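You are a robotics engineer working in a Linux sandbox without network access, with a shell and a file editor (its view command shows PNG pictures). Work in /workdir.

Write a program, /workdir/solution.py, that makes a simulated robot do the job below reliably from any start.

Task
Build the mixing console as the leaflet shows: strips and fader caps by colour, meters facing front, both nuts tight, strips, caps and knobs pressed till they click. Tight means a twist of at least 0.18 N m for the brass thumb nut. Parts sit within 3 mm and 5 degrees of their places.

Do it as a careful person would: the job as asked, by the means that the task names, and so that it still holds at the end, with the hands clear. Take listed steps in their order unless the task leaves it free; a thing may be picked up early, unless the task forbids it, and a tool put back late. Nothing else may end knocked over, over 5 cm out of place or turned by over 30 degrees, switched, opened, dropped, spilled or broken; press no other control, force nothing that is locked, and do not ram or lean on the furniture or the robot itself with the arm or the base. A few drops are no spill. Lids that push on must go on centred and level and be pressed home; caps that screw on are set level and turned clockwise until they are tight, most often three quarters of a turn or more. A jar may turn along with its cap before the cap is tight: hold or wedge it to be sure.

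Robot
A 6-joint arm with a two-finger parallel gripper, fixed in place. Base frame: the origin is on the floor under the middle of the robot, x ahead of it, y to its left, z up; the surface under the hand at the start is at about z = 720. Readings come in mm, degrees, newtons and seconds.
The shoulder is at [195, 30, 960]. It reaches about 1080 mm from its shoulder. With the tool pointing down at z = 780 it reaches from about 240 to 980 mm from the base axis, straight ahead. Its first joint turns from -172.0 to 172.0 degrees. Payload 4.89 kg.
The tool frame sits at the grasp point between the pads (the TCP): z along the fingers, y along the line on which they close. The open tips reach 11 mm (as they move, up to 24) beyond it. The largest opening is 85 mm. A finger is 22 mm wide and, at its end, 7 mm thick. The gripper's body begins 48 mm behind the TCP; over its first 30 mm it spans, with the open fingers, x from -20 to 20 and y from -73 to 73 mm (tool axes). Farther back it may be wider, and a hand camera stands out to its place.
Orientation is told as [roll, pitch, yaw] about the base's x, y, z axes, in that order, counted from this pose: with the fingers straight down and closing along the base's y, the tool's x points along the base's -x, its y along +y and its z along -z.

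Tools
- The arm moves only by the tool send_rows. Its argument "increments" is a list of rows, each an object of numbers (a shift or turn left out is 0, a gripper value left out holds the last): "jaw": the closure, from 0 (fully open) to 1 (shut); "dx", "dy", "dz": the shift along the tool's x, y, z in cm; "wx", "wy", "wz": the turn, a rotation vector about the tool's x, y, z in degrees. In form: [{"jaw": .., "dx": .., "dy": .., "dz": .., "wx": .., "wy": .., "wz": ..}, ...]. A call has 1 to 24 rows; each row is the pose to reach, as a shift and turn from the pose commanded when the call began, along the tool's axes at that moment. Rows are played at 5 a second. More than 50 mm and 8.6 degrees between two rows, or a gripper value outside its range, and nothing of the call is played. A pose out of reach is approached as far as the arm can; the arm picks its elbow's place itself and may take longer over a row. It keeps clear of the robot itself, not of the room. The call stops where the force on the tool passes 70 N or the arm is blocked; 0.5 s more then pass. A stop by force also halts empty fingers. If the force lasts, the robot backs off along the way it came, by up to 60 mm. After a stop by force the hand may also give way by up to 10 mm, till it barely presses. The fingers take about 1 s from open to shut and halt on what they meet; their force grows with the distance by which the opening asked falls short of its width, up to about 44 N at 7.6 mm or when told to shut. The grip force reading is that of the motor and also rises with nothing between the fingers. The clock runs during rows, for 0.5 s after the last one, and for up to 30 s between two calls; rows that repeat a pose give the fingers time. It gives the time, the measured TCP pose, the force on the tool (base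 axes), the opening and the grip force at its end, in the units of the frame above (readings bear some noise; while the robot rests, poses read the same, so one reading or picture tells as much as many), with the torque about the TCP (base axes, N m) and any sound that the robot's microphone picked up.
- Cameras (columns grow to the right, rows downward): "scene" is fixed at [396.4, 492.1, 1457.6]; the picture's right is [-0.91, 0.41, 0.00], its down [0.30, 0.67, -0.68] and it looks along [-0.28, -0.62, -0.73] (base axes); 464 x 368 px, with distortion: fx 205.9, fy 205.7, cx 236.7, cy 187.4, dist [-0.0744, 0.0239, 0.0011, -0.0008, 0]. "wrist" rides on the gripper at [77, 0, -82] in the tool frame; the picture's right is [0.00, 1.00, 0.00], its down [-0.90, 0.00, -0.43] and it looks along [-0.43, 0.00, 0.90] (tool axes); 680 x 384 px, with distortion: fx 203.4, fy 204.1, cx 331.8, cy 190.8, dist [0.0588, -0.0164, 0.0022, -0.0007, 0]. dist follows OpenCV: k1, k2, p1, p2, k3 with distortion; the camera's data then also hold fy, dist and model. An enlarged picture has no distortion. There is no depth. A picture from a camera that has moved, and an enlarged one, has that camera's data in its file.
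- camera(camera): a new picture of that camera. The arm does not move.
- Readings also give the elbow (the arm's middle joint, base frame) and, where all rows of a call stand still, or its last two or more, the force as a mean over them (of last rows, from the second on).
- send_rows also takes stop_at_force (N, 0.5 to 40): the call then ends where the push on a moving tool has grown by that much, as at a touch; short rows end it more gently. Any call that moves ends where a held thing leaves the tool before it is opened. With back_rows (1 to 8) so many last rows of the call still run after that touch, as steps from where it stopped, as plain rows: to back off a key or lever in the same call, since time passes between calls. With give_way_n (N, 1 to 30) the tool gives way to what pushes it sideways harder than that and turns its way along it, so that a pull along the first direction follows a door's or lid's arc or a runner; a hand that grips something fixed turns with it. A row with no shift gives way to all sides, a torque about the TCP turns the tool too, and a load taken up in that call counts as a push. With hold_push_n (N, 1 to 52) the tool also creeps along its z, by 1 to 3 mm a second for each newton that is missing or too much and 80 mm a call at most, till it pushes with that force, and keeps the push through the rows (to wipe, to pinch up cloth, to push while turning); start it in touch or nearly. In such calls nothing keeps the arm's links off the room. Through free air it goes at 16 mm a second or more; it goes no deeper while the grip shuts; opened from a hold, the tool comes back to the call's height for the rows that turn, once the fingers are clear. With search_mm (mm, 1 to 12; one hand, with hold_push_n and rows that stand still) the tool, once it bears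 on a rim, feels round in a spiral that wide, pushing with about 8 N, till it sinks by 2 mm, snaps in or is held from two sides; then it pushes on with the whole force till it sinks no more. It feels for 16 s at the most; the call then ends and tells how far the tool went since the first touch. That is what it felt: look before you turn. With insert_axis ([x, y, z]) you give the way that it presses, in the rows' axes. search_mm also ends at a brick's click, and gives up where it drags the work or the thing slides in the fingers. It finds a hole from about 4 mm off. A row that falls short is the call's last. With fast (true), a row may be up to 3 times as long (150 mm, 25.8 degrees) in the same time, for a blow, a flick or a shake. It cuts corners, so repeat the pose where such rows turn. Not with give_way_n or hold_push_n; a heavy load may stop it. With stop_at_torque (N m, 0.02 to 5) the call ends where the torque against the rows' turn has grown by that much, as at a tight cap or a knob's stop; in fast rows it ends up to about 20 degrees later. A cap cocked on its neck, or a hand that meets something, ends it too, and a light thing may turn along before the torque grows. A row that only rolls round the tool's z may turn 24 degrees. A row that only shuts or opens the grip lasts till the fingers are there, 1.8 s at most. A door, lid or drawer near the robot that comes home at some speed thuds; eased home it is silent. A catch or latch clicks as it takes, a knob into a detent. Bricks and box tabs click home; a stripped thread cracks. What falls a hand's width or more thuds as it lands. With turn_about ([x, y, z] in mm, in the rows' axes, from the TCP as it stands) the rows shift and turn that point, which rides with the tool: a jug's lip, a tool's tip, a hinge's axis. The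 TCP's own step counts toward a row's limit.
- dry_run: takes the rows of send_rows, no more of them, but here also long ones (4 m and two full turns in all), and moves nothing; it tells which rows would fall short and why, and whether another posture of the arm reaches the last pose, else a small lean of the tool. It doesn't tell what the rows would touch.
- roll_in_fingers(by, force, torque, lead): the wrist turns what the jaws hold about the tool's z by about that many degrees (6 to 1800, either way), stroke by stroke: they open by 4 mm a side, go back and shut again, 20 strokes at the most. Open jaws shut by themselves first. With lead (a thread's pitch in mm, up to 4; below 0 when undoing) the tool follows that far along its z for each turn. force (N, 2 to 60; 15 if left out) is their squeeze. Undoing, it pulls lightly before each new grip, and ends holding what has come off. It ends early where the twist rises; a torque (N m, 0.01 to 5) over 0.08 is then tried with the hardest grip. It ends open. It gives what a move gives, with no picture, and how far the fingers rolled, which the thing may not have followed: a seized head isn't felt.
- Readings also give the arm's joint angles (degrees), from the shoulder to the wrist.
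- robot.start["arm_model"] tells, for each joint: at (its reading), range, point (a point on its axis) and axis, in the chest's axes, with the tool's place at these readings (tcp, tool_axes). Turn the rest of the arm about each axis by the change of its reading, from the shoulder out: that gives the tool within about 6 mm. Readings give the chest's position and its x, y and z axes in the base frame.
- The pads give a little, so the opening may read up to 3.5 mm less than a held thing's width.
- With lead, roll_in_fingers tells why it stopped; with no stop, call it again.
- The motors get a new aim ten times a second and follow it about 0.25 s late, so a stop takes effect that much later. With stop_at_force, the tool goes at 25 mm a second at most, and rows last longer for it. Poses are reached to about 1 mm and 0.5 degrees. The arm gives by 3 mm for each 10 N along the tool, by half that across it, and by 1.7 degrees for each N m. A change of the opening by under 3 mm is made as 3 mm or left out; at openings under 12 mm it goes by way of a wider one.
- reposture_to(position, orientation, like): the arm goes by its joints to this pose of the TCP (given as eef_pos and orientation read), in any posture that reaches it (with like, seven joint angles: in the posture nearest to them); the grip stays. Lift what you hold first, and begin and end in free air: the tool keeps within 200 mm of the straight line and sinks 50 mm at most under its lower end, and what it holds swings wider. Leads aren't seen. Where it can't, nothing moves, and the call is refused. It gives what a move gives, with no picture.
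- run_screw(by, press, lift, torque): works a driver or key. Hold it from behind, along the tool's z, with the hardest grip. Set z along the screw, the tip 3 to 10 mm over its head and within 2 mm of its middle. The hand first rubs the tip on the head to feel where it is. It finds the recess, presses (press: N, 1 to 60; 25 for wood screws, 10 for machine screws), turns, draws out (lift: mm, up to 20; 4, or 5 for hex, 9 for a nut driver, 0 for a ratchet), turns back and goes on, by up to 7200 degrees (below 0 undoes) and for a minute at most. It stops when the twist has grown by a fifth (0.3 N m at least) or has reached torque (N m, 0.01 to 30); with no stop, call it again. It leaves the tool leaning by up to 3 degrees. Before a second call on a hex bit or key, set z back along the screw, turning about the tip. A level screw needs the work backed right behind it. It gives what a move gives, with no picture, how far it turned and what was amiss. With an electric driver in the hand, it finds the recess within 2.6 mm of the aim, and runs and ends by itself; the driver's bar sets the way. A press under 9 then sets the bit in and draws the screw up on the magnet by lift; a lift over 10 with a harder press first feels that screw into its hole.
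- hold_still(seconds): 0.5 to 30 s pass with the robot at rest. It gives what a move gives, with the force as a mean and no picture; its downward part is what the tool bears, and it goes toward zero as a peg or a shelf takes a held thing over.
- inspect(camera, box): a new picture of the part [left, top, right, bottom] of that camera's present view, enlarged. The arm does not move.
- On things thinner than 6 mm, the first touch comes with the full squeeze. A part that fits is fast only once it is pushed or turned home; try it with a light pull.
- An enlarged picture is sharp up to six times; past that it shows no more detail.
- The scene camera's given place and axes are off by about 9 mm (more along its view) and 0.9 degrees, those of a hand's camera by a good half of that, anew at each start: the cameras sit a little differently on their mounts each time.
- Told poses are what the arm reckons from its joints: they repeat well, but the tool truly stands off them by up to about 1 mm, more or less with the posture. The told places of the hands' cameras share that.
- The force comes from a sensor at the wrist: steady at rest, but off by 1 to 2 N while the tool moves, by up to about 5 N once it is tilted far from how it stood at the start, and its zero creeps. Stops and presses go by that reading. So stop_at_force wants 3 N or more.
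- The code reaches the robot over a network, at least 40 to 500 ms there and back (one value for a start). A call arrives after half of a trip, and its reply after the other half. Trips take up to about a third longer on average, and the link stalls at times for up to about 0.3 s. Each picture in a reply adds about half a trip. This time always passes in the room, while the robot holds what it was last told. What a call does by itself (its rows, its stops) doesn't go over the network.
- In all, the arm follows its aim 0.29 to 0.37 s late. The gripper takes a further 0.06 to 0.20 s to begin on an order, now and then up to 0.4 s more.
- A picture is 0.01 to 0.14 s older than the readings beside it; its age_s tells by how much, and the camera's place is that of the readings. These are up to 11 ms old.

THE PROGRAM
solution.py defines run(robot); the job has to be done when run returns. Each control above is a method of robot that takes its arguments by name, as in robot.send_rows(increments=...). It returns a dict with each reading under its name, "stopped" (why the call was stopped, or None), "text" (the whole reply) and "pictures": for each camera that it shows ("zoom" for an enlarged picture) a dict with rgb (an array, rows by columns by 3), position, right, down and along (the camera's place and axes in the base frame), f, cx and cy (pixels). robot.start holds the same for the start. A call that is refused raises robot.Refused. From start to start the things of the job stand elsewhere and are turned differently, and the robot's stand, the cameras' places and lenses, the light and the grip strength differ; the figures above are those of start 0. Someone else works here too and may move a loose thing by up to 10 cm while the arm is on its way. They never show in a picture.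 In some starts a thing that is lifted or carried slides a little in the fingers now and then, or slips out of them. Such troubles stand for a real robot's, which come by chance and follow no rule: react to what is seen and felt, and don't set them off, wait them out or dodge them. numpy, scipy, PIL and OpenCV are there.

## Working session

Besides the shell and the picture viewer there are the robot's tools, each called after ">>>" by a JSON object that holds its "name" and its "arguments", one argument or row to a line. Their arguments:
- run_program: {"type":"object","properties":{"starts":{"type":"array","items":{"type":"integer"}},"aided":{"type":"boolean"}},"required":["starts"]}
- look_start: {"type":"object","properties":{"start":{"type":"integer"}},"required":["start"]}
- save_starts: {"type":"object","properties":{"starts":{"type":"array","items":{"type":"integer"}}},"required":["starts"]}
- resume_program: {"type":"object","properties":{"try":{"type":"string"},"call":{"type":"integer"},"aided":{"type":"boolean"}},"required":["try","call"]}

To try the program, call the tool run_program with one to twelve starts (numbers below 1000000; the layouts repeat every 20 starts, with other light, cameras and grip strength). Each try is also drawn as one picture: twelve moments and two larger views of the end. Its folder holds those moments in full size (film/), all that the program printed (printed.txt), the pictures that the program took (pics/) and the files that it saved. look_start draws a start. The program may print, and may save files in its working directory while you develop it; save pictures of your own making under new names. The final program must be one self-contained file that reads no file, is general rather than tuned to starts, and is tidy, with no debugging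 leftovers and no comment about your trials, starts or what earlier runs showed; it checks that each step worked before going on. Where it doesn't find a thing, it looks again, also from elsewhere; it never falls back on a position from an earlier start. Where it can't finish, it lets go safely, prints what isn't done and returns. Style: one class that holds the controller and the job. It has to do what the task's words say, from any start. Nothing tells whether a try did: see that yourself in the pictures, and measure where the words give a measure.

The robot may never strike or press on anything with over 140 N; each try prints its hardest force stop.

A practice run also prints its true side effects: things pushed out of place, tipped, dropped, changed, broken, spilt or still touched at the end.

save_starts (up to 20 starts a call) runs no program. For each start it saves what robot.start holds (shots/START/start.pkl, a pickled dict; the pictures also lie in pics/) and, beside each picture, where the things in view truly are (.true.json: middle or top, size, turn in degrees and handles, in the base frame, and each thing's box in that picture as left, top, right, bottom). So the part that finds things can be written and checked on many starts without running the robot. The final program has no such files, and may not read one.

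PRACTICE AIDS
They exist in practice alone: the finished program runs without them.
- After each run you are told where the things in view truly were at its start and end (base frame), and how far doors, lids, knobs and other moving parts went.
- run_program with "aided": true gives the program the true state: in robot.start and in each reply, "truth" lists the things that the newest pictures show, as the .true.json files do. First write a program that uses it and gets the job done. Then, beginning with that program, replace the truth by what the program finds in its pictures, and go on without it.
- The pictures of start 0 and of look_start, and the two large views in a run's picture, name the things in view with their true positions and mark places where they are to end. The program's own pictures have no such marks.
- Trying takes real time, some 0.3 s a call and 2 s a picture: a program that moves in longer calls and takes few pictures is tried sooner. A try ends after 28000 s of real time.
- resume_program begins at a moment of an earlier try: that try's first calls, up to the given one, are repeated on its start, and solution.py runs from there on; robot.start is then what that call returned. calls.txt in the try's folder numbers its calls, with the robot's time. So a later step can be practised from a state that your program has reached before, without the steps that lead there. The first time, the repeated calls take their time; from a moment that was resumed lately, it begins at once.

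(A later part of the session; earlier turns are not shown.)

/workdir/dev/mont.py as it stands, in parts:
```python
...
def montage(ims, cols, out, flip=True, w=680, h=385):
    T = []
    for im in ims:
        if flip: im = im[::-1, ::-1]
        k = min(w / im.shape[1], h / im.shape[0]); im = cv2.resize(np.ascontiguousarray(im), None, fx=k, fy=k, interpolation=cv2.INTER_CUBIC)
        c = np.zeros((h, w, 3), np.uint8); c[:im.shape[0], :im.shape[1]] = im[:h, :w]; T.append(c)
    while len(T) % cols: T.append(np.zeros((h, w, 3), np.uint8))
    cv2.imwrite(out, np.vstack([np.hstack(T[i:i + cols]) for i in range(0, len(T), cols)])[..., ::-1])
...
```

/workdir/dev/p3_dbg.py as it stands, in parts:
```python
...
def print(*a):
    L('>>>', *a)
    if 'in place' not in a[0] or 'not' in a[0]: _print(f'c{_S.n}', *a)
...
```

>>> {"name": "run_program", "arguments": {
  "starts": [102,103,104,105,106,107]
}}

```text
start 102: the program ran to its end; ended at 962 s after 351 calls; force stops 0; side effects: none; picture: runs/030_start102/film.png
truly, at the start (base frame, mm): meter bridge middle [697.0, -408.0, 769.0], turned -90.0 degrees; red channel strip middle [587.0, 165.0, 770.0], turned -90.0 degrees; yellow channel strip middle [599.0, 65.0, 770.0], turned -90.0 degrees; green channel strip middle [587.0, 265.0, 770.0], turned -90.0 degrees; blue channel strip middle [599.0, 115.0, 770.0], turned -90.0 degrees; white main strip middle [587.0, 215.0, 769.0], turned -90.0 degrees; brass thumb nut middle [632.0, -345.0, 755.0], turned -90.0 degrees; brass thumb nut middle [632.0, -415.0, 755.0], turned -90.0 degrees; red fader cap middle [515.0, -405.0, 754.0], turned -102.0 degrees; yellow fader cap middle [515.0, -305.0, 754.0], turned -96.0 degrees;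 green fader cap middle [515.0, -505.0, 754.0], turned -90.0 degrees; blue fader cap middle [515.0, -355.0, 754.0], turned -84.0 degrees; white fader cap middle [515.0, -455.0, 754.0], turned -78.0 degrees; gain knob middle [575.0, -310.0, 755.0], turned -90.0 degrees; gain knob middle [575.0, -360.0, 755.0], turned -40.0 degrees; gain knob middle [575.0, -410.0, 755.0], turned 10.0 degrees
truly, at the end (base frame, mm): meter bridge middle [648.0, -119.0, 807.0], turned -90.0 degrees; red channel strip middle [573.0, -28.0, 784.0], turned -90.0 degrees; yellow channel strip middle [573.0, -74.0, 784.0], turned -90.0 degrees; green channel strip middle [573.0, -120.0, 784.0], turned -90.0 degrees; blue channel strip middle [573.0, -166.0, 784.0], turned -90.0 degrees; white main strip middle [573.0, -212.0, 783.0], turned -90.0 degrees; brass thumb nut middle [650.0, -12.0, 799.0], turned -114.0 degrees; brass thumb nut middle [650.0, -228.0, 799.0], turned -115.0 degrees; red fader cap middle [536.0, -28.0, 802.0], turned -91.0 degrees; yellow fader cap middle [536.0, -74.0, 802.0], turned -90.0 degrees; green fader cap middle [536.0, -120.0, 802.0], turned -90.0 degrees; blue fader cap middle [536.0, -166.0, 802.0], turned -90.0 degrees; white fader cap middle [536.0, -212.0, 802.0], turned -90.0 degrees; gain knob middle [606.0, -166.0, 803.0], turned -89.0 degrees; gain knob middle [606.0, -73.0, 803.0], turned -90.0 degrees; gain knob middle [606.0, -28.0, 803.0], turned -90.0 degrees
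yellow strip: in place
blue strip: in place
red strip: in place
white strip: in place
green strip: in place
meter bridge: in place
left nut: in place
right nut: in place
yellow fader cap: in place
blue fader cap: in place
red fader cap: in place
white fader cap: in place
green fader cap: in place
knob of the blue strip: in place
knob of the yellow strip: in place
knob of the red strip: in place
knob of the green strip: in place
the console is built

start 103: the program ran to its end; ended at 869 s after 341 calls; force stops 0; side effects: none; picture: runs/030_start103/film.png
truly, at the start (base frame, mm): meter bridge middle [597.0, -508.0, 769.0], turned -90.0 degrees; red channel strip middle [487.0, 65.0, 770.0], turned -90.0 degrees; yellow channel strip middle [499.0, -35.0, 770.0], turned -90.0 degrees; green channel strip middle [487.0, 165.0, 770.0], turned -90.0 degrees; blue channel strip middle [499.0, 15.0, 770.0], turned -90.0 degrees; white main strip middle [487.0, 115.0, 769.0], turned -90.0 degrees; brass thumb nut middle [532.0, -445.0, 755.0], turned -90.0 degrees; brass thumb nut middle [532.0, -515.0, 755.0], turned -90.0 degrees; red fader cap middle [415.0, -505.0, 754.0], turned -102.0 degrees; yellow fader cap middle [415.0, -405.0, 754.0], turned -96.0 degrees; green fader cap middle [415.0, -605.0, 754.0], turned -90.0 degrees; blue fader cap middle [415.0, -455.0, 754.0], turned -84.0 degrees; white fader cap middle [415.0, -555.0, 754.0], turned -78.0 degrees; gain knob middle [475.0, -410.0, 755.0], turned -90.0 degrees; gain knob middle [475.0, -460.0, 755.0], turned -40.0 degrees; gain knob middle [475.0, -510.0, 755.0], turned 10.0 degrees
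truly, at the end (base frame, mm): meter bridge middle [548.0, -219.0, 807.0], turned -90.0 degrees; red channel strip middle [473.0, -128.0, 784.0], turned -90.0 degrees; yellow channel strip middle [473.0, -174.0, 784.0], turned -90.0 degrees; green channel strip middle [473.0, -220.0, 784.0], turned -90.0 degrees; blue channel strip middle [473.0, -266.0, 784.0], turned -90.0 degrees; white main strip middle [474.0, -312.0, 783.0], turned -90.0 degrees; brass thumb nut middle [551.0, -328.0, 799.0], turned -119.0 degrees; brass thumb nut middle [550.0, -112.0, 799.0], turned -121.0 degrees; red fader cap middle [436.0, -128.0, 802.0], turned -90.0 degrees; yellow fader cap middle [436.0, -174.0, 802.0], turned -90.0 degrees; green fader cap middle [436.0, -220.0, 802.0], turned -90.0 degrees; blue fader cap middle [436.0, -266.0, 802.0], turned -90.0 degrees; white fader cap middle [437.0, -312.0, 802.0], turned -90.0 degrees; gain knob middle [506.0, -266.0, 803.0], turned -90.0 degrees; gain knob middle [506.0, -220.0, 803.0], turned -89.0 degrees; gain knob middle [506.0, -128.0, 803.0], turned -90.0 degrees
yellow strip: in place
blue strip: in place
red strip: in place
white strip: in place
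green strip: in place
meter bridge: in place
right nut: in place
left nut: in place
yellow fader cap: in place
blue fader cap: in place
red fader cap: in place
white fader cap: in place
green fader cap: in place
knob of the blue strip: in place
knob of the green strip: in place
knob of the red strip: in place
knob of the yellow strip: in place
the console is built

start 104: the program ran to its end; ended at 887 s after 341 calls; force stops 0; side effects: none; picture: runs/030_start104/film.png
truly, at the start (base frame, mm): meter bridge middle [647.0, -558.0, 769.0], turned -90.0 degrees; red channel strip middle [537.0, 15.0, 770.0], turned -90.0 degrees; yellow channel strip middle [549.0, -85.0, 770.0], turned -90.0 degrees; green channel strip middle [537.0, 115.0, 770.0], turned -90.0 degrees; blue channel strip middle [549.0, -35.0, 770.0], turned -90.0 degrees; white main strip middle [537.0, 65.0, 769.0], turned -90.0 degrees; brass thumb nut middle [582.0, -495.0, 755.0], turned -90.0 degrees; brass thumb nut middle [582.0, -565.0, 755.0], turned -90.0 degrees; red fader cap middle [465.0, -555.0, 754.0], turned -102.0 degrees; yellow fader cap middle [465.0, -455.0, 754.0], turned -96.0 degrees; green fader cap middle [465.0, -655.0, 754.0], turned -90.0 degrees; blue fader cap middle [465.0, -505.0, 754.0], turned -84.0 degrees; white fader cap middle [465.0, -605.0, 754.0], turned -78.0 degrees; gain knob middle [525.0, -460.0, 755.0], turned -90.0 degrees; gain knob middle [525.0, -510.0, 755.0], turned -40.0 degrees; gain knob middle [525.0, -560.0, 755.0], turned 10.0 degrees
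truly, at the end (base frame, mm): meter bridge middle [598.0, -270.0, 807.0], turned -90.0 degrees; red channel strip middle [523.0, -178.0, 784.0], turned -90.0 degrees; yellow channel strip middle [523.0, -224.0, 784.0], turned -90.0 degrees; green channel strip middle [523.0, -270.0, 784.0], turned -90.0 degrees; blue channel strip middle [523.0, -316.0, 784.0], turned -90.0 degrees; white main strip middle [524.0, -362.0, 783.0], turned -90.0 degrees; brass thumb nut middle [601.0, -378.0, 799.0], turned -116.0 degrees; brass thumb nut middle [600.0, -162.0, 799.0], turned -117.0 degrees; red fader cap middle [486.0, -178.0, 802.0], turned -90.0 degrees; yellow fader cap middle [486.0, -224.0, 802.0], turned -90.0 degrees; green fader cap middle [486.0, -270.0, 802.0], turned -90.0 degrees; blue fader cap middle [486.0, -316.0, 802.0], turned -90.0 degrees; white fader cap middle [487.0, -362.0, 802.0], turned -90.0 degrees; gain knob middle [556.0, -316.0, 803.0], turned -89.0 degrees; gain knob middle [556.0, -224.0, 803.0], turned -90.0 degrees; gain knob middle [556.0, -178.0, 803.0], turned -90.0 degrees
yellow strip: in place
blue strip: in place
red strip: in place
white strip: in place
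green strip: in place
meter bridge: in place
right nut: in place
left nut: in place
yellow fader cap: in place
blue fader cap: in place
red fader cap: in place
white fader cap: in place
green fader cap: in place
knob of the blue strip: in place
knob of the yellow strip: in place
knob of the red strip: in place
knob of the green strip: in place
the console is built

start 105: the program ran to its end; ended at 998 s after 354 calls; force stops 0; side effects: none; picture: runs/030_start105/film.png
truly, at the start (base frame, mm): meter bridge middle [647.0, -558.0, 769.0], turned -90.0 degrees; red channel strip middle [537.0, 15.0, 770.0], turned -90.0 degrees; yellow channel strip middle [549.0, -85.0, 770.0], turned -90.0 degrees; green channel strip middle [537.0, 115.0, 770.0], turned -90.0 degrees; blue channel strip middle [549.0, -35.0, 770.0], turned -90.0 degrees; white main strip middle [537.0, 65.0, 769.0], turned -90.0 degrees; brass thumb nut middle [582.0, -495.0, 755.0], turned -90.0 degrees; brass thumb nut middle [582.0, -565.0, 755.0], turned -90.0 degrees; red fader cap middle [465.0, -555.0, 754.0], turned -102.0 degrees; yellow fader cap middle [465.0, -455.0, 754.0], turned -96.0 degrees; green fader cap middle [465.0, -655.0, 754.0], turned -90.0 degrees; blue fader cap middle [465.0, -505.0, 754.0], turned -84.0 degrees; white fader cap middle [465.0, -605.0, 754.0], turned -78.0 degrees; gain knob middle [525.0, -460.0, 755.0], turned -90.0 degrees; gain knob middle [525.0, -510.0, 755.0], turned -40.0 degrees; gain knob middle [525.0, -560.0, 755.0], turned 10.0 degrees
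truly, at the end (base frame, mm): meter bridge middle [598.0, -270.0, 807.0], turned -89.0 degrees; red channel strip middle [523.0, -178.0, 784.0], turned -90.0 degrees; yellow channel strip middle [523.0, -224.0, 784.0], turned -90.0 degrees; green channel strip middle [524.0, -270.0, 784.0], turned -90.0 degrees; blue channel strip middle [524.0, -316.0, 784.0], turned -90.0 degrees; white main strip middle [524.0, -362.0, 783.0], turned -90.0 degrees; brass thumb nut middle [601.0, -377.0, 799.0], turned -109.0 degrees; brass thumb nut middle [600.0, -161.0, 799.0], turned -112.0 degrees; red fader cap middle [486.0, -178.0, 802.0], turned -89.0 degrees; yellow fader cap middle [486.0, -224.0, 802.0], turned -89.0 degrees; green fader cap middle [487.0, -270.0, 802.0], turned -90.0 degrees; blue fader cap middle [487.0, -316.0, 802.0], turned -90.0 degrees; white fader cap middle [487.0, -362.0, 802.0], turned -90.0 degrees; gain knob middle [557.0, -316.0, 803.0], turned -90.0 degrees; gain knob middle [557.0, -270.0, 803.0], turned -90.0 degrees; gain knob middle [556.0, -178.0, 803.0], turned -89.0 degrees
yellow strip: in place
blue strip: in place
red strip: in place
white strip: in place
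green strip: in place
meter bridge: in place
right nut: in place
left nut: in place
yellow fader cap: in place
blue fader cap: in place
red fader cap: in place
white fader cap: in place
green fader cap: in place
knob of the blue strip: in place
knob of the green strip: in place
knob of the red strip: in place
knob of the yellow strip: in place
the console is built

start 106: the program ran to its end; ended at 988 s after 392 calls; force stops 0; side effects: none; picture: runs/030_start106/film.png
truly, at the start (base frame, mm): meter bridge middle [697.0, -508.0, 769.0], turned -90.0 degrees; red channel strip middle [587.0, 65.0, 770.0], turned -90.0 degrees; yellow channel strip middle [599.0, -35.0, 770.0], turned -90.0 degrees; green channel strip middle [587.0, 165.0, 770.0], turned -90.0 degrees; blue channel strip middle [599.0, 15.0, 770.0], turned -90.0 degrees; white main strip middle [587.0, 115.0, 769.0], turned -90.0 degrees; brass thumb nut middle [632.0, -445.0, 755.0], turned -90.0 degrees; brass thumb nut middle [632.0, -515.0, 755.0], turned -90.0 degrees; red fader cap middle [515.0, -505.0, 754.0], turned -102.0 degrees; yellow fader cap middle [515.0, -405.0, 754.0], turned -96.0 degrees; green fader cap middle [515.0, -605.0, 754.0], turned -90.0 degrees; blue fader cap middle [515.0, -455.0, 754.0], turned -84.0 degrees; white fader cap middle [515.0, -555.0, 754.0], turned -78.0 degrees; gain knob middle [575.0, -410.0, 755.0], turned -90.0 degrees; gain knob middle [575.0, -460.0, 755.0], turned -40.0 degrees; gain knob middle [575.0, -510.0, 755.0], turned 10.0 degrees
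truly, at the end (base frame, mm): meter bridge middle [648.0, -221.0, 807.0], turned -90.0 degrees; red channel strip middle [573.0, -129.0, 784.0], turned -90.0 degrees; yellow channel strip middle [573.0, -175.0, 784.0], turned -90.0 degrees; green channel strip middle [573.0, -221.0, 784.0], turned -90.0 degrees; blue channel strip middle [573.0, -267.0, 784.0], turned -90.0 degrees; white main strip middle [573.0, -313.0, 783.0], turned -90.0 degrees; brass thumb nut middle [650.0, -329.0, 799.0], turned -121.0 degrees; brass thumb nut middle [650.0, -113.0, 799.0], turned -119.0 degrees; red fader cap middle [536.0, -129.0, 802.0], turned -90.0 degrees; yellow fader cap middle [536.0, -175.0, 802.0], turned -90.0 degrees; green fader cap middle [536.0, -221.0, 802.0], turned -90.0 degrees; blue fader cap middle [536.0, -267.0, 802.0], turned -90.0 degrees; white fader cap middle [536.0, -313.0, 802.0], turned -90.0 degrees; gain knob middle [606.0, -267.0, 803.0], turned -90.0 degrees; gain knob middle [606.0, -174.0, 803.0], turned -89.0 degrees; gain knob middle [606.0, -129.0, 803.0], turned -90.0 degrees
yellow strip: in place
blue strip: it slipped out of the fingers
blue strip: in place
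red strip: in place
white strip: in place
green strip: in place
meter bridge: in place
right nut: in place
left nut: in place
yellow fader cap: in place
blue fader cap: in place
red fader cap: in place
white fader cap: in place
green fader cap: in place
knob of the blue strip: in place
knob of the yellow strip: in place
knob of the red strip: in place
knob of the green strip: in place
the console is built

start 107: the program ran to its end; ended at 949 s after 351 calls; force stops 0; side effects: none; picture: runs/030_start107/film.png
truly, at the start (base frame, mm): meter bridge middle [597.0, -508.0, 769.0], turned -90.0 degrees; red channel strip middle [487.0, 65.0, 770.0], turned -90.0 degrees; yellow channel strip middle [499.0, -35.0, 770.0], turned -90.0 degrees; green channel strip middle [487.0, 165.0, 770.0], turned -90.0 degrees; blue channel strip middle [499.0, 15.0, 770.0], turned -90.0 degrees; white main strip middle [487.0, 115.0, 769.0], turned -90.0 degrees; brass thumb nut middle [532.0, -445.0, 755.0], turned -90.0 degrees; brass thumb nut middle [532.0, -515.0, 755.0], turned -90.0 degrees; red fader cap middle [415.0, -505.0, 754.0], turned -102.0 degrees; yellow fader cap middle [415.0, -405.0, 754.0], turned -96.0 degrees; green fader cap middle [415.0, -605.0, 754.0], turned -90.0 degrees; blue fader cap middle [415.0, -455.0, 754.0], turned -84.0 degrees; white fader cap middle [415.0, -555.0, 754.0], turned -78.0 degrees; gain knob middle [475.0, -410.0, 755.0], turned -90.0 degrees; gain knob middle [475.0, -460.0, 755.0], turned -40.0 degrees; gain knob middle [475.0, -510.0, 755.0], turned 10.0 degrees
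truly, at the end (base frame, mm): meter bridge middle [547.0, -220.0, 807.0], turned -90.0 degrees; red channel strip middle [473.0, -128.0, 784.0], turned -90.0 degrees; yellow channel strip middle [473.0, -174.0, 784.0], turned -90.0 degrees; green channel strip middle [473.0, -220.0, 784.0], turned -90.0 degrees; blue channel strip middle [473.0, -266.0, 784.0], turned -90.0 degrees; white main strip middle [473.0, -312.0, 783.0], turned -90.0 degrees; brass thumb nut middle [550.0, -328.0, 799.0], turned -114.0 degrees; brass thumb nut middle [550.0, -112.0, 799.0], turned -116.0 degrees; red fader cap middle [436.0, -128.0, 802.0], turned -90.0 degrees; yellow fader cap middle [436.0, -174.0, 802.0], turned -90.0 degrees; green fader cap middle [436.0, -220.0, 802.0], turned -90.0 degrees; blue fader cap middle [436.0, -266.0, 802.0], turned -90.0 degrees; white fader cap middle [436.0, -312.0, 802.0], turned -90.0 degrees; gain knob middle [506.0, -266.0, 803.0], turned -89.0 degrees; gain knob middle [506.0, -128.0, 803.0], turned -90.0 degrees; gain knob middle [506.0, -174.0, 803.0], turned -90.0 degrees
yellow strip: in place
blue strip: in place
red strip: in place
white strip: in place
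green strip: in place
meter bridge: in place
right nut: in place
left nut: in place
yellow fader cap: in place
blue fader cap: in place
red fader cap: in place
white fader cap: in place
green fader cap: in place
knob of the blue strip: in place
knob of the red strip: in place
knob of the yellow strip: in place
knob of the green strip: in place
the console is built
```

```bash
cd /workdir; ls runs/030_start102 runs/030_start102/pics | head -30; for s in 102 103 104 105 106 107; do ls runs/030_start$s/pics | grep png | tail -1; done; head -c 1500 runs/030_start102/calls.txt; grep -n "roll_in" runs/030_start102/calls.txt | cut -c1-300
```

```text
runs/030_start102:
calls.txt
film
film.png
pics
printed.txt
solution.py

runs/030_start102/pics:
000_scene.json
000_scene.png
000_wrist.json
000_wrist.png
002_zoom.json
002_zoom.png
006_zoom.json
006_zoom.png
009_zoom.json
009_zoom.png
011_zoom.json
011_zoom.png
014_zoom.json
014_zoom.png
017_zoom.json
017_zoom.png
020_zoom.json
020_zoom.png
022_zoom.json
022_zoom.png
025_zoom.json
398_zoom.png
383_zoom.png
384_zoom.png
401_zoom.png
436_zoom.png
398_zoom.png
1 2.9 s send_rows
2 3.2 s inspect
3 6.4 s send_rows
4 8.3 s send_rows
5 8.6 s inspect
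6 11.6 s send_rows
7 11.9 s inspect
8 15.1 s send_rows
9 15.4 s inspect
10 19.1 s send_rows
11 19.4 s inspect
12 24.4 s send_rows
13 24.7 s inspect
14 30.2 s send_rows
15 30.5 s inspect
16 34.2 s send_rows
17 34.5 s inspect
18 38.4 s send_rows
19 38.7 s inspect
20 41.5 s send_rows
21 41.9 s inspect
22 44.6 s inspect
23 45.3 s inspect
24 45.8 s inspect
25 46.5 s inspect
26 47.0 s inspect
27 47.5 s inspect
28 47.9 s inspect
29 48.4 s inspect
30 49.2 s inspect
31 49.7 s inspect
32 50.1 s inspect
33 50.6 s inspect
34 55.6 s send_rows
35 55.9 s inspect
36 58.1 s inspect
37 58.7 s inspect
38 59.2 s inspect
39 59.8 s inspect
40 60.3 s inspect
41 62.6 s send_rows
42 64.1 s send_rows
43 64.4 s inspect
44 66.6 s send_rows
45 68.1 s send_rows
46 68.4 s inspect
47 71.3 s inspect
48 73.5 s send_rows
49 75.1 s send_rows
50 75.3 s inspect
51 77.9 s send_rows
52 79.4 s send_rows
53 81.0 s send_rows
54 83.8 s send_rows
55 84.1 s inspect
56 85.8 s send_rows
57 90.3 s send_rows
58 92.5 s send_rows
59 94.5 s send_rows
60 95.8 s send_rows
61 97.6 s send_rows
62 97.9 s inspect
63 99.5 s send_rows
64 101.8 s send_rows
65 103.4 s send_rows
66 103.7 s inspect
67 106.2 s send_rows
68 108.0 s send_rows
69 109.3 s send_rows
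70 113.5 s send_rows
71 113.8 s inspect
72 115.6 s send_rows
73 120.0 s send_rows
74 122.2 s send_rows
75 124.2 s send_rows
76 125.7 s send_rows
77 127.5 s send_rows
78 127.8 s inspect
79 129.4 s se164:164 321.7 s roll_in_fingers
166:166 376.3 s roll_in_fingers
168:168 431.2 s roll_in_fingers
170:170 470.4 s roll_in_fingers
185:185 516.0 s roll_in_fingers
187:187 569.5 s roll_in_fingers
189:189 623.1 s roll_in_fingers
191:191 671.1 s roll_in_fingers
```

>>> {"name": "run_program", "arguments": {
  "starts": [108,109,110,111,112,113]
}}

```text
start 108: the program ran to its end; ended at 868 s after 362 calls; force stops 0; side effects: none; picture: runs/031_start108/film.png
truly, at the start (base frame, mm): meter bridge middle [597.0, -558.0, 769.0], turned -90.0 degrees; red channel strip middle [487.0, 15.0, 770.0], turned -90.0 degrees; yellow channel strip middle [499.0, -85.0, 770.0], turned -90.0 degrees; green channel strip middle [487.0, 115.0, 770.0], turned -90.0 degrees; blue channel strip middle [499.0, -35.0, 770.0], turned -90.0 degrees; white main strip middle [487.0, 65.0, 769.0], turned -90.0 degrees; brass thumb nut middle [532.0, -495.0, 755.0], turned -90.0 degrees; brass thumb nut middle [532.0, -565.0, 755.0], turned -90.0 degrees; red fader cap middle [415.0, -555.0, 754.0], turned -102.0 degrees; yellow fader cap middle [415.0, -455.0, 754.0], turned -96.0 degrees; green fader cap middle [415.0, -655.0, 754.0], turned -90.0 degrees; blue fader cap middle [415.0, -505.0, 754.0], turned -84.0 degrees; white fader cap middle [415.0, -605.0, 754.0], turned -78.0 degrees; gain knob middle [475.0, -460.0, 755.0], turned -90.0 degrees; gain knob middle [475.0, -510.0, 755.0], turned -40.0 degrees; gain knob middle [475.0, -560.0, 755.0], turned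 10.0 degrees
truly, at the end (base frame, mm): meter bridge middle [547.0, -269.0, 807.0], turned -90.0 degrees; red channel strip middle [473.0, -178.0, 784.0], turned -90.0 degrees; yellow channel strip middle [473.0, -224.0, 784.0], turned -89.0 degrees; green channel strip middle [473.0, -270.0, 784.0], turned -90.0 degrees; blue channel strip middle [473.0, -316.0, 784.0], turned -90.0 degrees; white main strip middle [473.0, -362.0, 783.0], turned -90.0 degrees; brass thumb nut middle [550.0, -161.0, 799.0], turned -116.0 degrees; brass thumb nut middle [551.0, -377.0, 799.0], turned -116.0 degrees; red fader cap middle [436.0, -178.0, 802.0], turned -90.0 degrees; yellow fader cap middle [436.0, -224.0, 802.0], turned -90.0 degrees; green fader cap middle [436.0, -270.0, 802.0], turned -90.0 degrees; blue fader cap middle [436.0, -316.0, 802.0], turned -90.0 degrees; white fader cap middle [436.0, -362.0, 802.0], turned -90.0 degrees; gain knob middle [506.0, -315.0, 803.0], turned -72.0 degrees; gain knob middle [506.0, -223.0, 803.0], turned -90.0 degrees; gain knob middle [506.0, -177.0, 803.0], turned -90.0 degrees
yellow strip: in place
blue strip: in place
red strip: in place
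white strip: in place
green strip: in place
meter bridge: in place
left nut: in place
right nut: in place
yellow fader cap: in place
blue fader cap: in place
red fader cap: in place
white fader cap: in place
green fader cap: in place
knob of the blue strip: in place
knob of the yellow strip: in place
knob of the red strip: in place
knob of the green strip: in place
the console is built

start 109: the program ran to its end; ended at 887 s after 347 calls; force stops 0; side effects: none; picture: runs/031_start109/film.png
truly, at the start (base frame, mm): meter bridge middle [697.0, -458.0, 769.0], turned -90.0 degrees; red channel strip middle [587.0, 115.0, 770.0], turned -90.0 degrees; yellow channel strip middle [599.0, 15.0, 770.0], turned -90.0 degrees; green channel strip middle [587.0, 215.0, 770.0], turned -90.0 degrees; blue channel strip middle [599.0, 65.0, 770.0], turned -90.0 degrees; white main strip middle [587.0, 165.0, 769.0], turned -90.0 degrees; brass thumb nut middle [632.0, -395.0, 755.0], turned -90.0 degrees; brass thumb nut middle [632.0, -465.0, 755.0], turned -90.0 degrees; red fader cap middle [515.0, -455.0, 754.0], turned -102.0 degrees; yellow fader cap middle [515.0, -355.0, 754.0], turned -96.0 degrees; green fader cap middle [515.0, -555.0, 754.0], turned -90.0 degrees; blue fader cap middle [515.0, -405.0, 754.0], turned -84.0 degrees; white fader cap middle [515.0, -505.0, 754.0], turned -78.0 degrees; gain knob middle [575.0, -360.0, 755.0], turned -90.0 degrees; gain knob middle [575.0, -410.0, 755.0], turned -40.0 degrees; gain knob middle [575.0, -460.0, 755.0], turned 10.0 degrees
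truly, at the end (base frame, mm): meter bridge middle [648.0, -172.0, 807.0], turned -90.0 degrees; red channel strip middle [573.0, -79.0, 784.0], turned -90.0 degrees; yellow channel strip middle [573.0, -125.0, 784.0], turned -90.0 degrees; green channel strip middle [573.0, -171.0, 784.0], turned -90.0 degrees; blue channel strip middle [573.0, -217.0, 784.0], turned -90.0 degrees; white main strip middle [573.0, -263.0, 783.0], turned -90.0 degrees; brass thumb nut middle [650.0, -279.0, 799.0], turned -110.0 degrees; brass thumb nut middle [650.0, -63.0, 799.0], turned -119.0 degrees; red fader cap middle [536.0, -79.0, 802.0], turned -90.0 degrees; yellow fader cap middle [536.0, -125.0, 802.0], turned -90.0 degrees; green fader cap middle [536.0, -171.0, 802.0], turned -90.0 degrees; blue fader cap middle [536.0, -217.0, 802.0], turned -90.0 degrees; white fader cap middle [536.0, -263.0, 802.0], turned -90.0 degrees; gain knob middle [606.0, -217.0, 803.0], turned -90.0 degrees; gain knob middle [606.0, -171.0, 803.0], turned -89.0 degrees; gain knob middle [606.0, -79.0, 803.0], turned -90.0 degrees
yellow strip: in place
blue strip: in place
red strip: in place
white strip: in place
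green strip: in place
meter bridge: in place
right nut: in place
left nut: in place
yellow fader cap: in place
blue fader cap: in place
red fader cap: in place
white fader cap: in place
green fader cap: in place
knob of the blue strip: in place
knob of the green strip: in place
knob of the red strip: in place
knob of the yellow strip: in place
the console is built

start 110: the program ran to its end; ended at 1233 s after 500 calls; force stops 0; side effects: none; picture: runs/031_start110/film.png
truly, at the start (base frame, mm): meter bridge middle [797.0, -458.0, 769.0], turned -90.0 degrees; red channel strip middle [687.0, 115.0, 770.0], turned -90.0 degrees; yellow channel strip middle [699.0, 15.0, 770.0], turned -90.0 degrees; green channel strip middle [687.0, 215.0, 770.0], turned -90.0 degrees; blue channel strip middle [699.0, 65.0, 770.0], turned -90.0 degrees; white main strip middle [687.0, 165.0, 769.0], turned -90.0 degrees; brass thumb nut middle [732.0, -395.0, 755.0], turned -90.0 degrees; brass thumb nut middle [732.0, -465.0, 755.0], turned -90.0 degrees; red fader cap middle [615.0, -455.0, 754.0], turned -102.0 degrees; yellow fader cap middle [615.0, -355.0, 754.0], turned -96.0 degrees; green fader cap middle [615.0, -555.0, 754.0], turned -90.0 degrees; blue fader cap middle [615.0, -405.0, 754.0], turned -84.0 degrees; white fader cap middle [615.0, -505.0, 754.0], turned -78.0 degrees; gain knob middle [675.0, -360.0, 755.0], turned -90.0 degrees; gain knob middle [675.0, -410.0, 755.0], turned -40.0 degrees; gain knob middle [675.0, -460.0, 755.0], turned 10.0 degrees
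truly, at the end (base frame, mm): meter bridge middle [748.0, -170.0, 807.0], turned -90.0 degrees; red channel strip middle [673.0, -78.0, 784.0], turned -90.0 degrees; yellow channel strip middle [673.0, -124.0, 784.0], turned -90.0 degrees; green channel strip middle [673.0, -170.0, 784.0], turned -90.0 degrees; blue channel strip middle [673.0, -216.0, 784.0], turned -90.0 degrees; white main strip middle [673.0, -262.0, 783.0], turned -90.0 degrees; brass thumb nut middle [750.0, -62.0, 799.0], turned -116.0 degrees; brass thumb nut middle [750.0, -278.0, 799.0], turned -117.0 degrees; red fader cap middle [636.0, -78.0, 802.0], turned -90.0 degrees; yellow fader cap middle [636.0, -124.0, 802.0], turned -90.0 degrees; green fader cap middle [636.0, -170.0, 802.0], turned -90.0 degrees; blue fader cap middle [636.0, -216.0, 802.0], turned -90.0 degrees; white fader cap middle [636.0, -262.0, 802.0], turned -90.0 degrees; gain knob middle [706.0, -216.0, 803.0], turned -89.0 degrees; gain knob middle [706.0, -124.0, 803.0], turned -89.0 degrees; gain knob middle [706.0, -78.0, 803.0], turned -90.0 degrees
yellow strip: in place
blue strip: in place
red strip: in place
white strip: in place
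green strip: in place
meter bridge: in place
left nut: in place
right nut: in place
yellow fader cap: in place
blue fader cap: in place
red fader cap: in place
white fader cap: in place
green fader cap: in place
knob of the blue strip: in place
knob of the yellow strip: in place
knob of the red strip: it slipped out of the fingers
knob of the red strip: in place
knob of the green strip: in place
the console is built

start 111: the program ran to its end; ended at 965 s after 359 calls; force stops 0; side effects: none; picture: runs/031_start111/film.png
truly, at the start (base frame, mm): meter bridge middle [797.0, -508.0, 769.0], turned -90.0 degrees; red channel strip middle [687.0, 65.0, 770.0], turned -90.0 degrees; yellow channel strip middle [699.0, -35.0, 770.0], turned -90.0 degrees; green channel strip middle [687.0, 165.0, 770.0], turned -90.0 degrees; blue channel strip middle [699.0, 15.0, 770.0], turned -90.0 degrees; white main strip middle [687.0, 115.0, 769.0], turned -90.0 degrees; brass thumb nut middle [732.0, -445.0, 755.0], turned -90.0 degrees; brass thumb nut middle [732.0, -515.0, 755.0], turned -90.0 degrees; red fader cap middle [615.0, -505.0, 754.0], turned -102.0 degrees; yellow fader cap middle [615.0, -405.0, 754.0], turned -96.0 degrees; green fader cap middle [615.0, -605.0, 754.0], turned -90.0 degrees; blue fader cap middle [615.0, -455.0, 754.0], turned -84.0 degrees; white fader cap middle [615.0, -555.0, 754.0], turned -78.0 degrees; gain knob middle [675.0, -410.0, 755.0], turned -90.0 degrees; gain knob middle [675.0, -460.0, 755.0], turned -40.0 degrees; gain knob middle [675.0, -510.0, 755.0], turned 10.0 degrees
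truly, at the end (base frame, mm): meter bridge middle [748.0, -221.0, 807.0], turned -90.0 degrees; red channel strip middle [673.0, -128.0, 784.0], turned -90.0 degrees; yellow channel strip middle [673.0, -174.0, 784.0], turned -90.0 degrees; green channel strip middle [673.0, -220.0, 784.0], turned -90.0 degrees; blue channel strip middle [673.0, -266.0, 784.0], turned -90.0 degrees; white main strip middle [673.0, -312.0, 783.0], turned -90.0 degrees; brass thumb nut middle [750.0, -328.0, 799.0], turned -114.0 degrees; brass thumb nut middle [750.0, -112.0, 799.0], turned -115.0 degrees; red fader cap middle [636.0, -128.0, 802.0], turned -90.0 degrees; yellow fader cap middle [636.0, -174.0, 802.0], turned -90.0 degrees; green fader cap middle [636.0, -220.0, 802.0], turned -90.0 degrees; blue fader cap middle [636.0, -266.0, 802.0], turned -90.0 degrees; white fader cap middle [636.0, -312.0, 802.0], turned -90.0 degrees; gain knob middle [706.0, -266.0, 803.0], turned -90.0 degrees; gain knob middle [706.0, -174.0, 803.0], turned -90.0 degrees; gain knob middle [706.0, -128.0, 803.0], turned -90.0 degrees
yellow strip: in place
blue strip: in place
red strip: in place
white strip: in place
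green strip: in place
meter bridge: in place
right nut: in place
left nut: in place
yellow fader cap: in place
blue fader cap: in place
red fader cap: in place
white fader cap: in place
green fader cap: in place
knob of the blue strip: in place
knob of the yellow strip: in place
knob of the red strip: in place
knob of the green strip: in place
the console is built

start 112: the program ran to its end; ended at 930 s after 380 calls; force stops 0; side effects: none; picture: runs/031_start112/film.png
truly, at the start (base frame, mm): meter bridge middle [797.0, -408.0, 769.0], turned -90.0 degrees; red channel strip middle [687.0, 165.0, 770.0], turned -90.0 degrees; yellow channel strip middle [699.0, 65.0, 770.0], turned -90.0 degrees; green channel strip middle [687.0, 265.0, 770.0], turned -90.0 degrees; blue channel strip middle [699.0, 115.0, 770.0], turned -90.0 degrees; white main strip middle [687.0, 215.0, 769.0], turned -90.0 degrees; brass thumb nut middle [732.0, -345.0, 755.0], turned -90.0 degrees; brass thumb nut middle [732.0, -415.0, 755.0], turned -90.0 degrees; red fader cap middle [615.0, -405.0, 754.0], turned -102.0 degrees; yellow fader cap middle [615.0, -305.0, 754.0], turned -96.0 degrees; green fader cap middle [615.0, -505.0, 754.0], turned -90.0 degrees; blue fader cap middle [615.0, -355.0, 754.0], turned -84.0 degrees; white fader cap middle [615.0, -455.0, 754.0], turned -78.0 degrees; gain knob middle [675.0, -310.0, 755.0], turned -90.0 degrees; gain knob middle [675.0, -360.0, 755.0], turned -40.0 degrees; gain knob middle [675.0, -410.0, 755.0], turned 10.0 degrees
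truly, at the end (base frame, mm): meter bridge middle [748.0, -121.0, 807.0], turned -90.0 degrees; red channel strip middle [673.0, -28.0, 784.0], turned -90.0 degrees; yellow channel strip middle [673.0, -74.0, 784.0], turned -90.0 degrees; green channel strip middle [673.0, -120.0, 784.0], turned -90.0 degrees; blue channel strip middle [673.0, -166.0, 784.0], turned -90.0 degrees; white main strip middle [673.0, -212.0, 783.0], turned -90.0 degrees; brass thumb nut middle [750.0, -12.0, 799.0], turned -110.0 degrees; brass thumb nut middle [750.0, -228.0, 799.0], turned -110.0 degrees; red fader cap middle [636.0, -28.0, 802.0], turned -90.0 degrees; yellow fader cap middle [636.0, -74.0, 802.0], turned -90.0 degrees; green fader cap middle [636.0, -120.0, 802.0], turned -90.0 degrees; blue fader cap middle [636.0, -166.0, 802.0], turned -90.0 degrees; white fader cap middle [636.0, -212.0, 802.0], turned -90.0 degrees; gain knob middle [706.0, -166.0, 803.0], turned -89.0 degrees; gain knob middle [706.0, -28.0, 803.0], turned -89.0 degrees; gain knob middle [706.0, -74.0, 803.0], turned -90.0 degrees
yellow strip: in place
blue strip: in place
red strip: in place
white strip: it slipped out of the fingers
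white strip: in place
green strip: in place
meter bridge: in place
left nut: in place
right nut: in place
yellow fader cap: in place
blue fader cap: in place
red fader cap: in place
white fader cap: in place
green fader cap: in place
knob of the blue strip: in place
knob of the red strip: in place
knob of the yellow strip: in place
knob of the green strip: in place
the console is built

start 113: the program ran to its end; ended at 966 s after 343 calls; force stops 0; side effects: none; picture: runs/031_start113/film.png
truly, at the start (base frame, mm): meter bridge middle [597.0, -558.0, 769.0], turned -90.0 degrees; red channel strip middle [487.0, 15.0, 770.0], turned -90.0 degrees; yellow channel strip middle [499.0, -85.0, 770.0], turned -90.0 degrees; green channel strip middle [487.0, 115.0, 770.0], turned -90.0 degrees; blue channel strip middle [499.0, -35.0, 770.0], turned -90.0 degrees; white main strip middle [487.0, 65.0, 769.0], turned -90.0 degrees; brass thumb nut middle [532.0, -495.0, 755.0], turned -90.0 degrees; brass thumb nut middle [532.0, -565.0, 755.0], turned -90.0 degrees; red fader cap middle [415.0, -555.0, 754.0], turned -102.0 degrees; yellow fader cap middle [415.0, -455.0, 754.0], turned -96.0 degrees; green fader cap middle [415.0, -655.0, 754.0], turned -90.0 degrees; blue fader cap middle [415.0, -505.0, 754.0], turned -84.0 degrees; white fader cap middle [415.0, -605.0, 754.0], turned -78.0 degrees; gain knob middle [475.0, -460.0, 755.0], turned -90.0 degrees; gain knob middle [475.0, -510.0, 755.0], turned -40.0 degrees; gain knob middle [475.0, -560.0, 755.0], turned 10.0 degrees
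truly, at the end (base frame, mm): meter bridge middle [548.0, -271.0, 807.0], turned -90.0 degrees; red channel strip middle [473.0, -178.0, 784.0], turned -90.0 degrees; yellow channel strip middle [473.0, -224.0, 784.0], turned -90.0 degrees; green channel strip middle [473.0, -270.0, 784.0], turned -90.0 degrees; blue channel strip middle [473.0, -316.0, 784.0], turned -90.0 degrees; white main strip middle [473.0, -362.0, 783.0], turned -90.0 degrees; brass thumb nut middle [550.0, -378.0, 799.0], turned -119.0 degrees; brass thumb nut middle [550.0, -162.0, 799.0], turned -121.0 degrees; red fader cap middle [436.0, -178.0, 802.0], turned -90.0 degrees; yellow fader cap middle [436.0, -224.0, 802.0], turned -90.0 degrees; green fader cap middle [436.0, -270.0, 802.0], turned -90.0 degrees; blue fader cap middle [436.0, -316.0, 802.0], turned -90.0 degrees; white fader cap middle [436.0, -362.0, 802.0], turned -90.0 degrees; gain knob middle [506.0, -316.0, 803.0], turned -90.0 degrees; gain knob middle [506.0, -270.0, 803.0], turned -90.0 degrees; gain knob middle [506.0, -178.0, 803.0], turned -89.0 degrees
yellow strip: in place
blue strip: in place
red strip: in place
white strip: in place
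green strip: in place
meter bridge: in place
right nut: in place
left nut: in place
yellow fader cap: in place
blue fader cap: in place
red fader cap: in place
white fader cap: in place
green fader cap: in place
knob of the blue strip: in place
knob of the green strip: in place
knob of the red strip: in place
knob of the yellow strip: in place
the console is built
```

```bash
cd /workdir; tail -85 runs/031_start108/calls.txt | head -50 | tr '\n' ';'; ls runs/031_start108/pics/*.png | tail -20; cat dev/mont.py
```

```text
278 740.6 s send_rows;279 741.6 s send_rows;280 743.1 s send_rows;281 743.2 s inspect;282 744.4 s send_rows;283 745.8 s send_rows;284 745.9 s inspect;285 749.7 s send_rows;286 751.2 s send_rows;287 751.2 s inspect;288 753.6 s send_rows;289 754.9 s send_rows;290 756.2 s send_rows;291 758.7 s send_rows;292 758.8 s inspect;293 760.3 s send_rows;294 763.4 s send_rows;295 765.2 s send_rows;296 766.9 s send_rows;297 768.0 s send_rows;298 769.4 s send_rows;299 769.5 s inspect;300 770.7 s send_rows;301 773.0 s send_rows;302 774.4 s send_rows;303 774.5 s inspect;304 776.9 s send_rows;305 778.1 s send_rows;306 779.2 s send_rows;307 783.1 s send_rows;308 783.1 s inspect;309 784.6 s send_rows;310 786.5 s send_rows;311 787.6 s send_rows;312 788.6 s send_rows;313 788.7 s inspect;314 790.2 s send_rows;315 793.2 s send_rows;316 795.0 s send_rows;317 796.7 s send_rows;318 798.4 s send_rows;319 799.8 s send_rows;320 799.9 s inspect;321 801.1 s send_rows;322 804.0 s send_rows;323 805.4 s send_rows;324 805.5 s inspect;325 807.9 s send_rows;326 809.3 s send_rows;327 810.4 s send_rows;runs/031_start108/pics/308_zoom.png
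runs/031_start108/pics/313_zoom.png
runs/031_start108/pics/318_zoom.png
runs/031_start108/pics/325_zoom.png
runs/031_start108/pics/328_zoom.png
runs/031_start108/pics/331_zoom.png
runs/031_start108/pics/337_zoom.png
runs/031_start108/pics/344_zoom.png
runs/031_start108/pics/348_zoom.png
runs/031_start108/pics/353_zoom.png
runs/031_start108/pics/358_zoom.png
runs/031_start108/pics/366_zoom.png
runs/031_start108/pics/370_zoom.png
runs/031_start108/pics/375_zoom.png
runs/031_start108/pics/382_zoom.png
runs/031_start108/pics/387_zoom.png
runs/031_start108/pics/391_zoom.png
runs/031_start108/pics/398_zoom.png
runs/031_start108/pics/405_zoom.png
runs/031_start108/pics/408_zoom.png
import sys, pickle, cv2, numpy as np
def load(d, n):
    r = pickle.load(open(f'{d}/{n}.pkl', 'rb')); return list(r['pictures'].values())[0]
def montage(ims, cols, out, flip=True, w=680, h=385):
    T = []
    for im in ims:
        if flip: im = im[::-1, ::-1]
        k = min(w / im.shape[1], h / im.shape[0]); im = cv2.resize(np.ascontiguousarray(im), None, fx=k, fy=k, interpolation=cv2.INTER_CUBIC)
        c = np.zeros((h, w, 3), np.uint8); c[:im.shape[0], :im.shape[1]] = im[:h, :w]; T.append(c)
    while len(T) % cols: T.append(np.zeros((h, w, 3), np.uint8))
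    cv2.imwrite(out, np.vstack([np.hstack(T[i:i + cols]) for i in range(0, len(T), cols)])[..., ::-1])
if __name__ == '__main__':
    d, cols, out = sys.argv[1], int(sys.argv[2]), sys.argv[3]
    montage([load(d, n)['rgb'] for n in sys.argv[4:]], cols, out)
```

```bash
cd /workdir; cat > /tmp/m.py <<'EOF'
import sys,cv2,numpy as np
sys.path.insert(0,'/workdir/dev')
from mont import montage
d=sys.argv[1]
montage([cv2.imread(f'{d}/pics/{int(n):03d}_zoom.png')[...,::-1] for n in sys.argv[2:]],2,'/tmp/a.png')
EOF
python3 /tmp/m.py runs/031_start108 318 325 328 331 337 405
```

```text
(no output)
```

View /tmp/a.png

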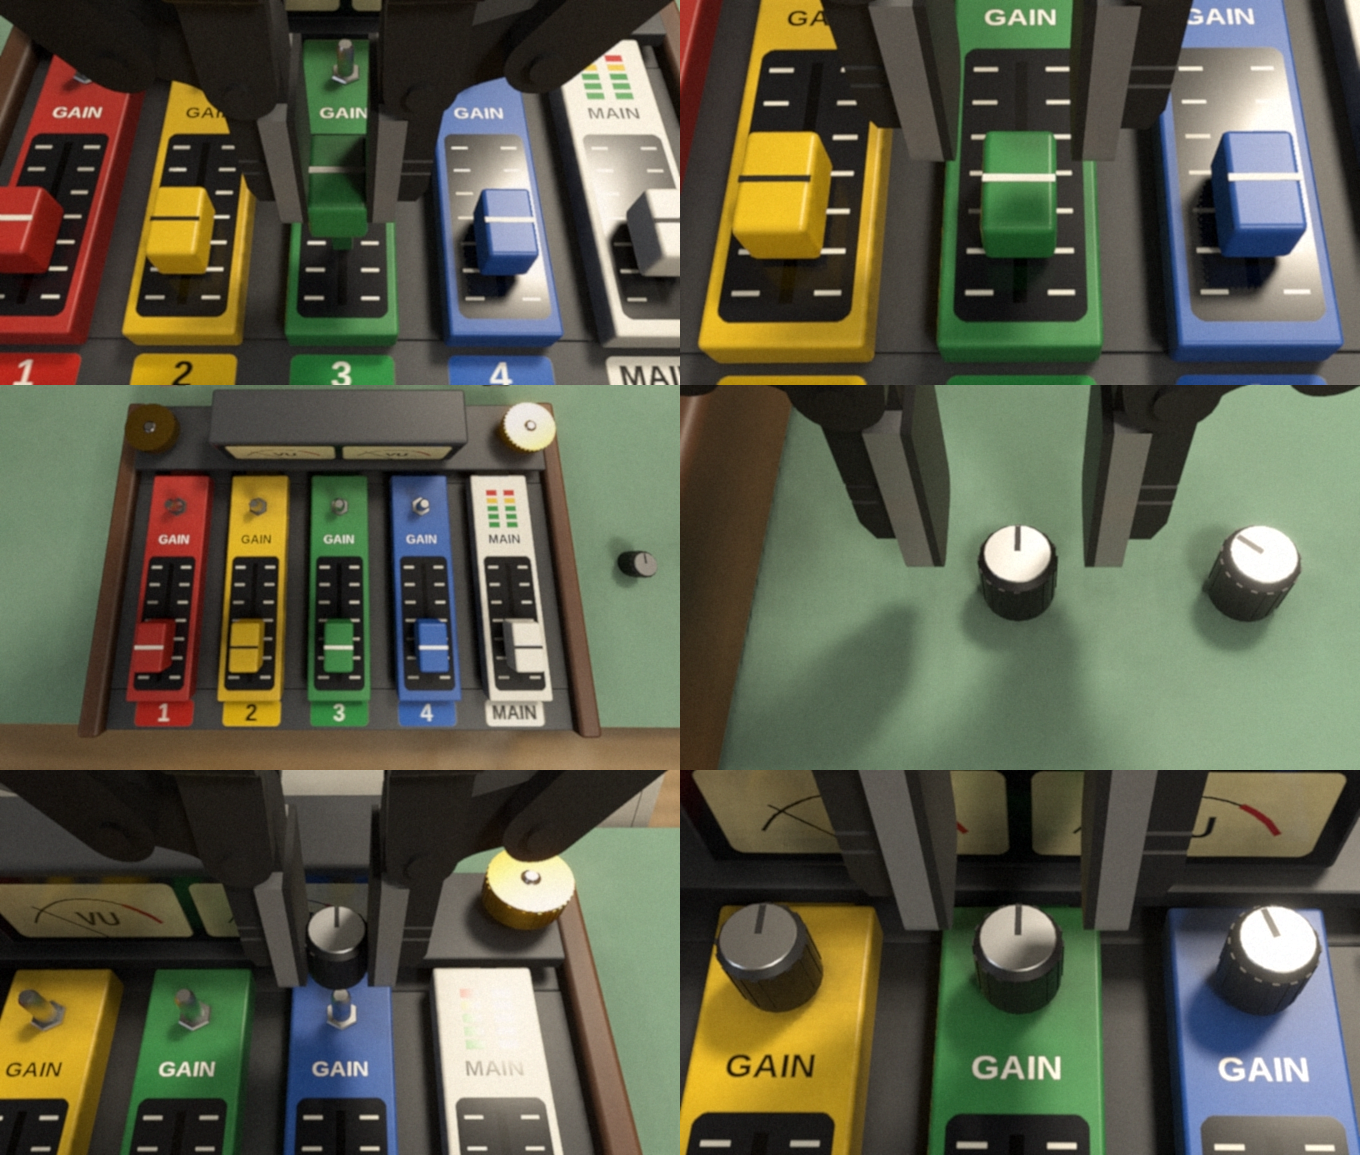

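```bash
cd /workdir; python3 /tmp/m.py runs/031_start108 344 358 366 408; ls runs/031_start108/pics | sed -n '/33[0-9]_/,/350/p' | tr '\n' ' '
```

```text
(no output)
```

View /tmp/a.png

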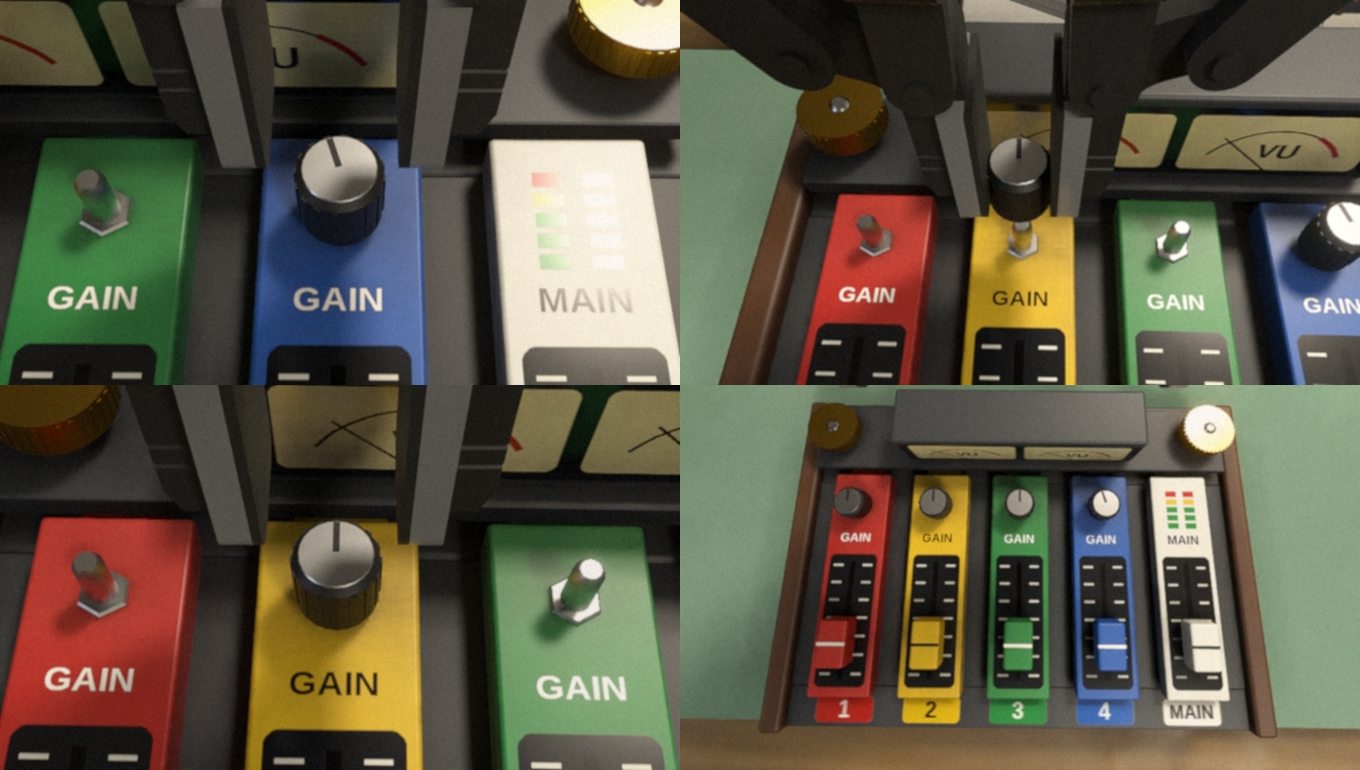

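```bash
cd /workdir; cat > solution.py <<'EOF'
import cv2
def run(robot):
    s = robot.start
    print(s['text'][:900])
    r = robot.inspect(camera='wrist', box=[275, 170, 389, 235])
    cv2.imwrite('k.png', r['pictures']['zoom']['rgb'][::-1, ::-1, ::-1])
    r = robot.inspect(camera='wrist', box=[225, 160, 439, 282])
    cv2.imwrite('k2.png', r['pictures']['zoom']['rgb'][::-1, ::-1, ::-1])
EOF
```

```text
(no output)
```

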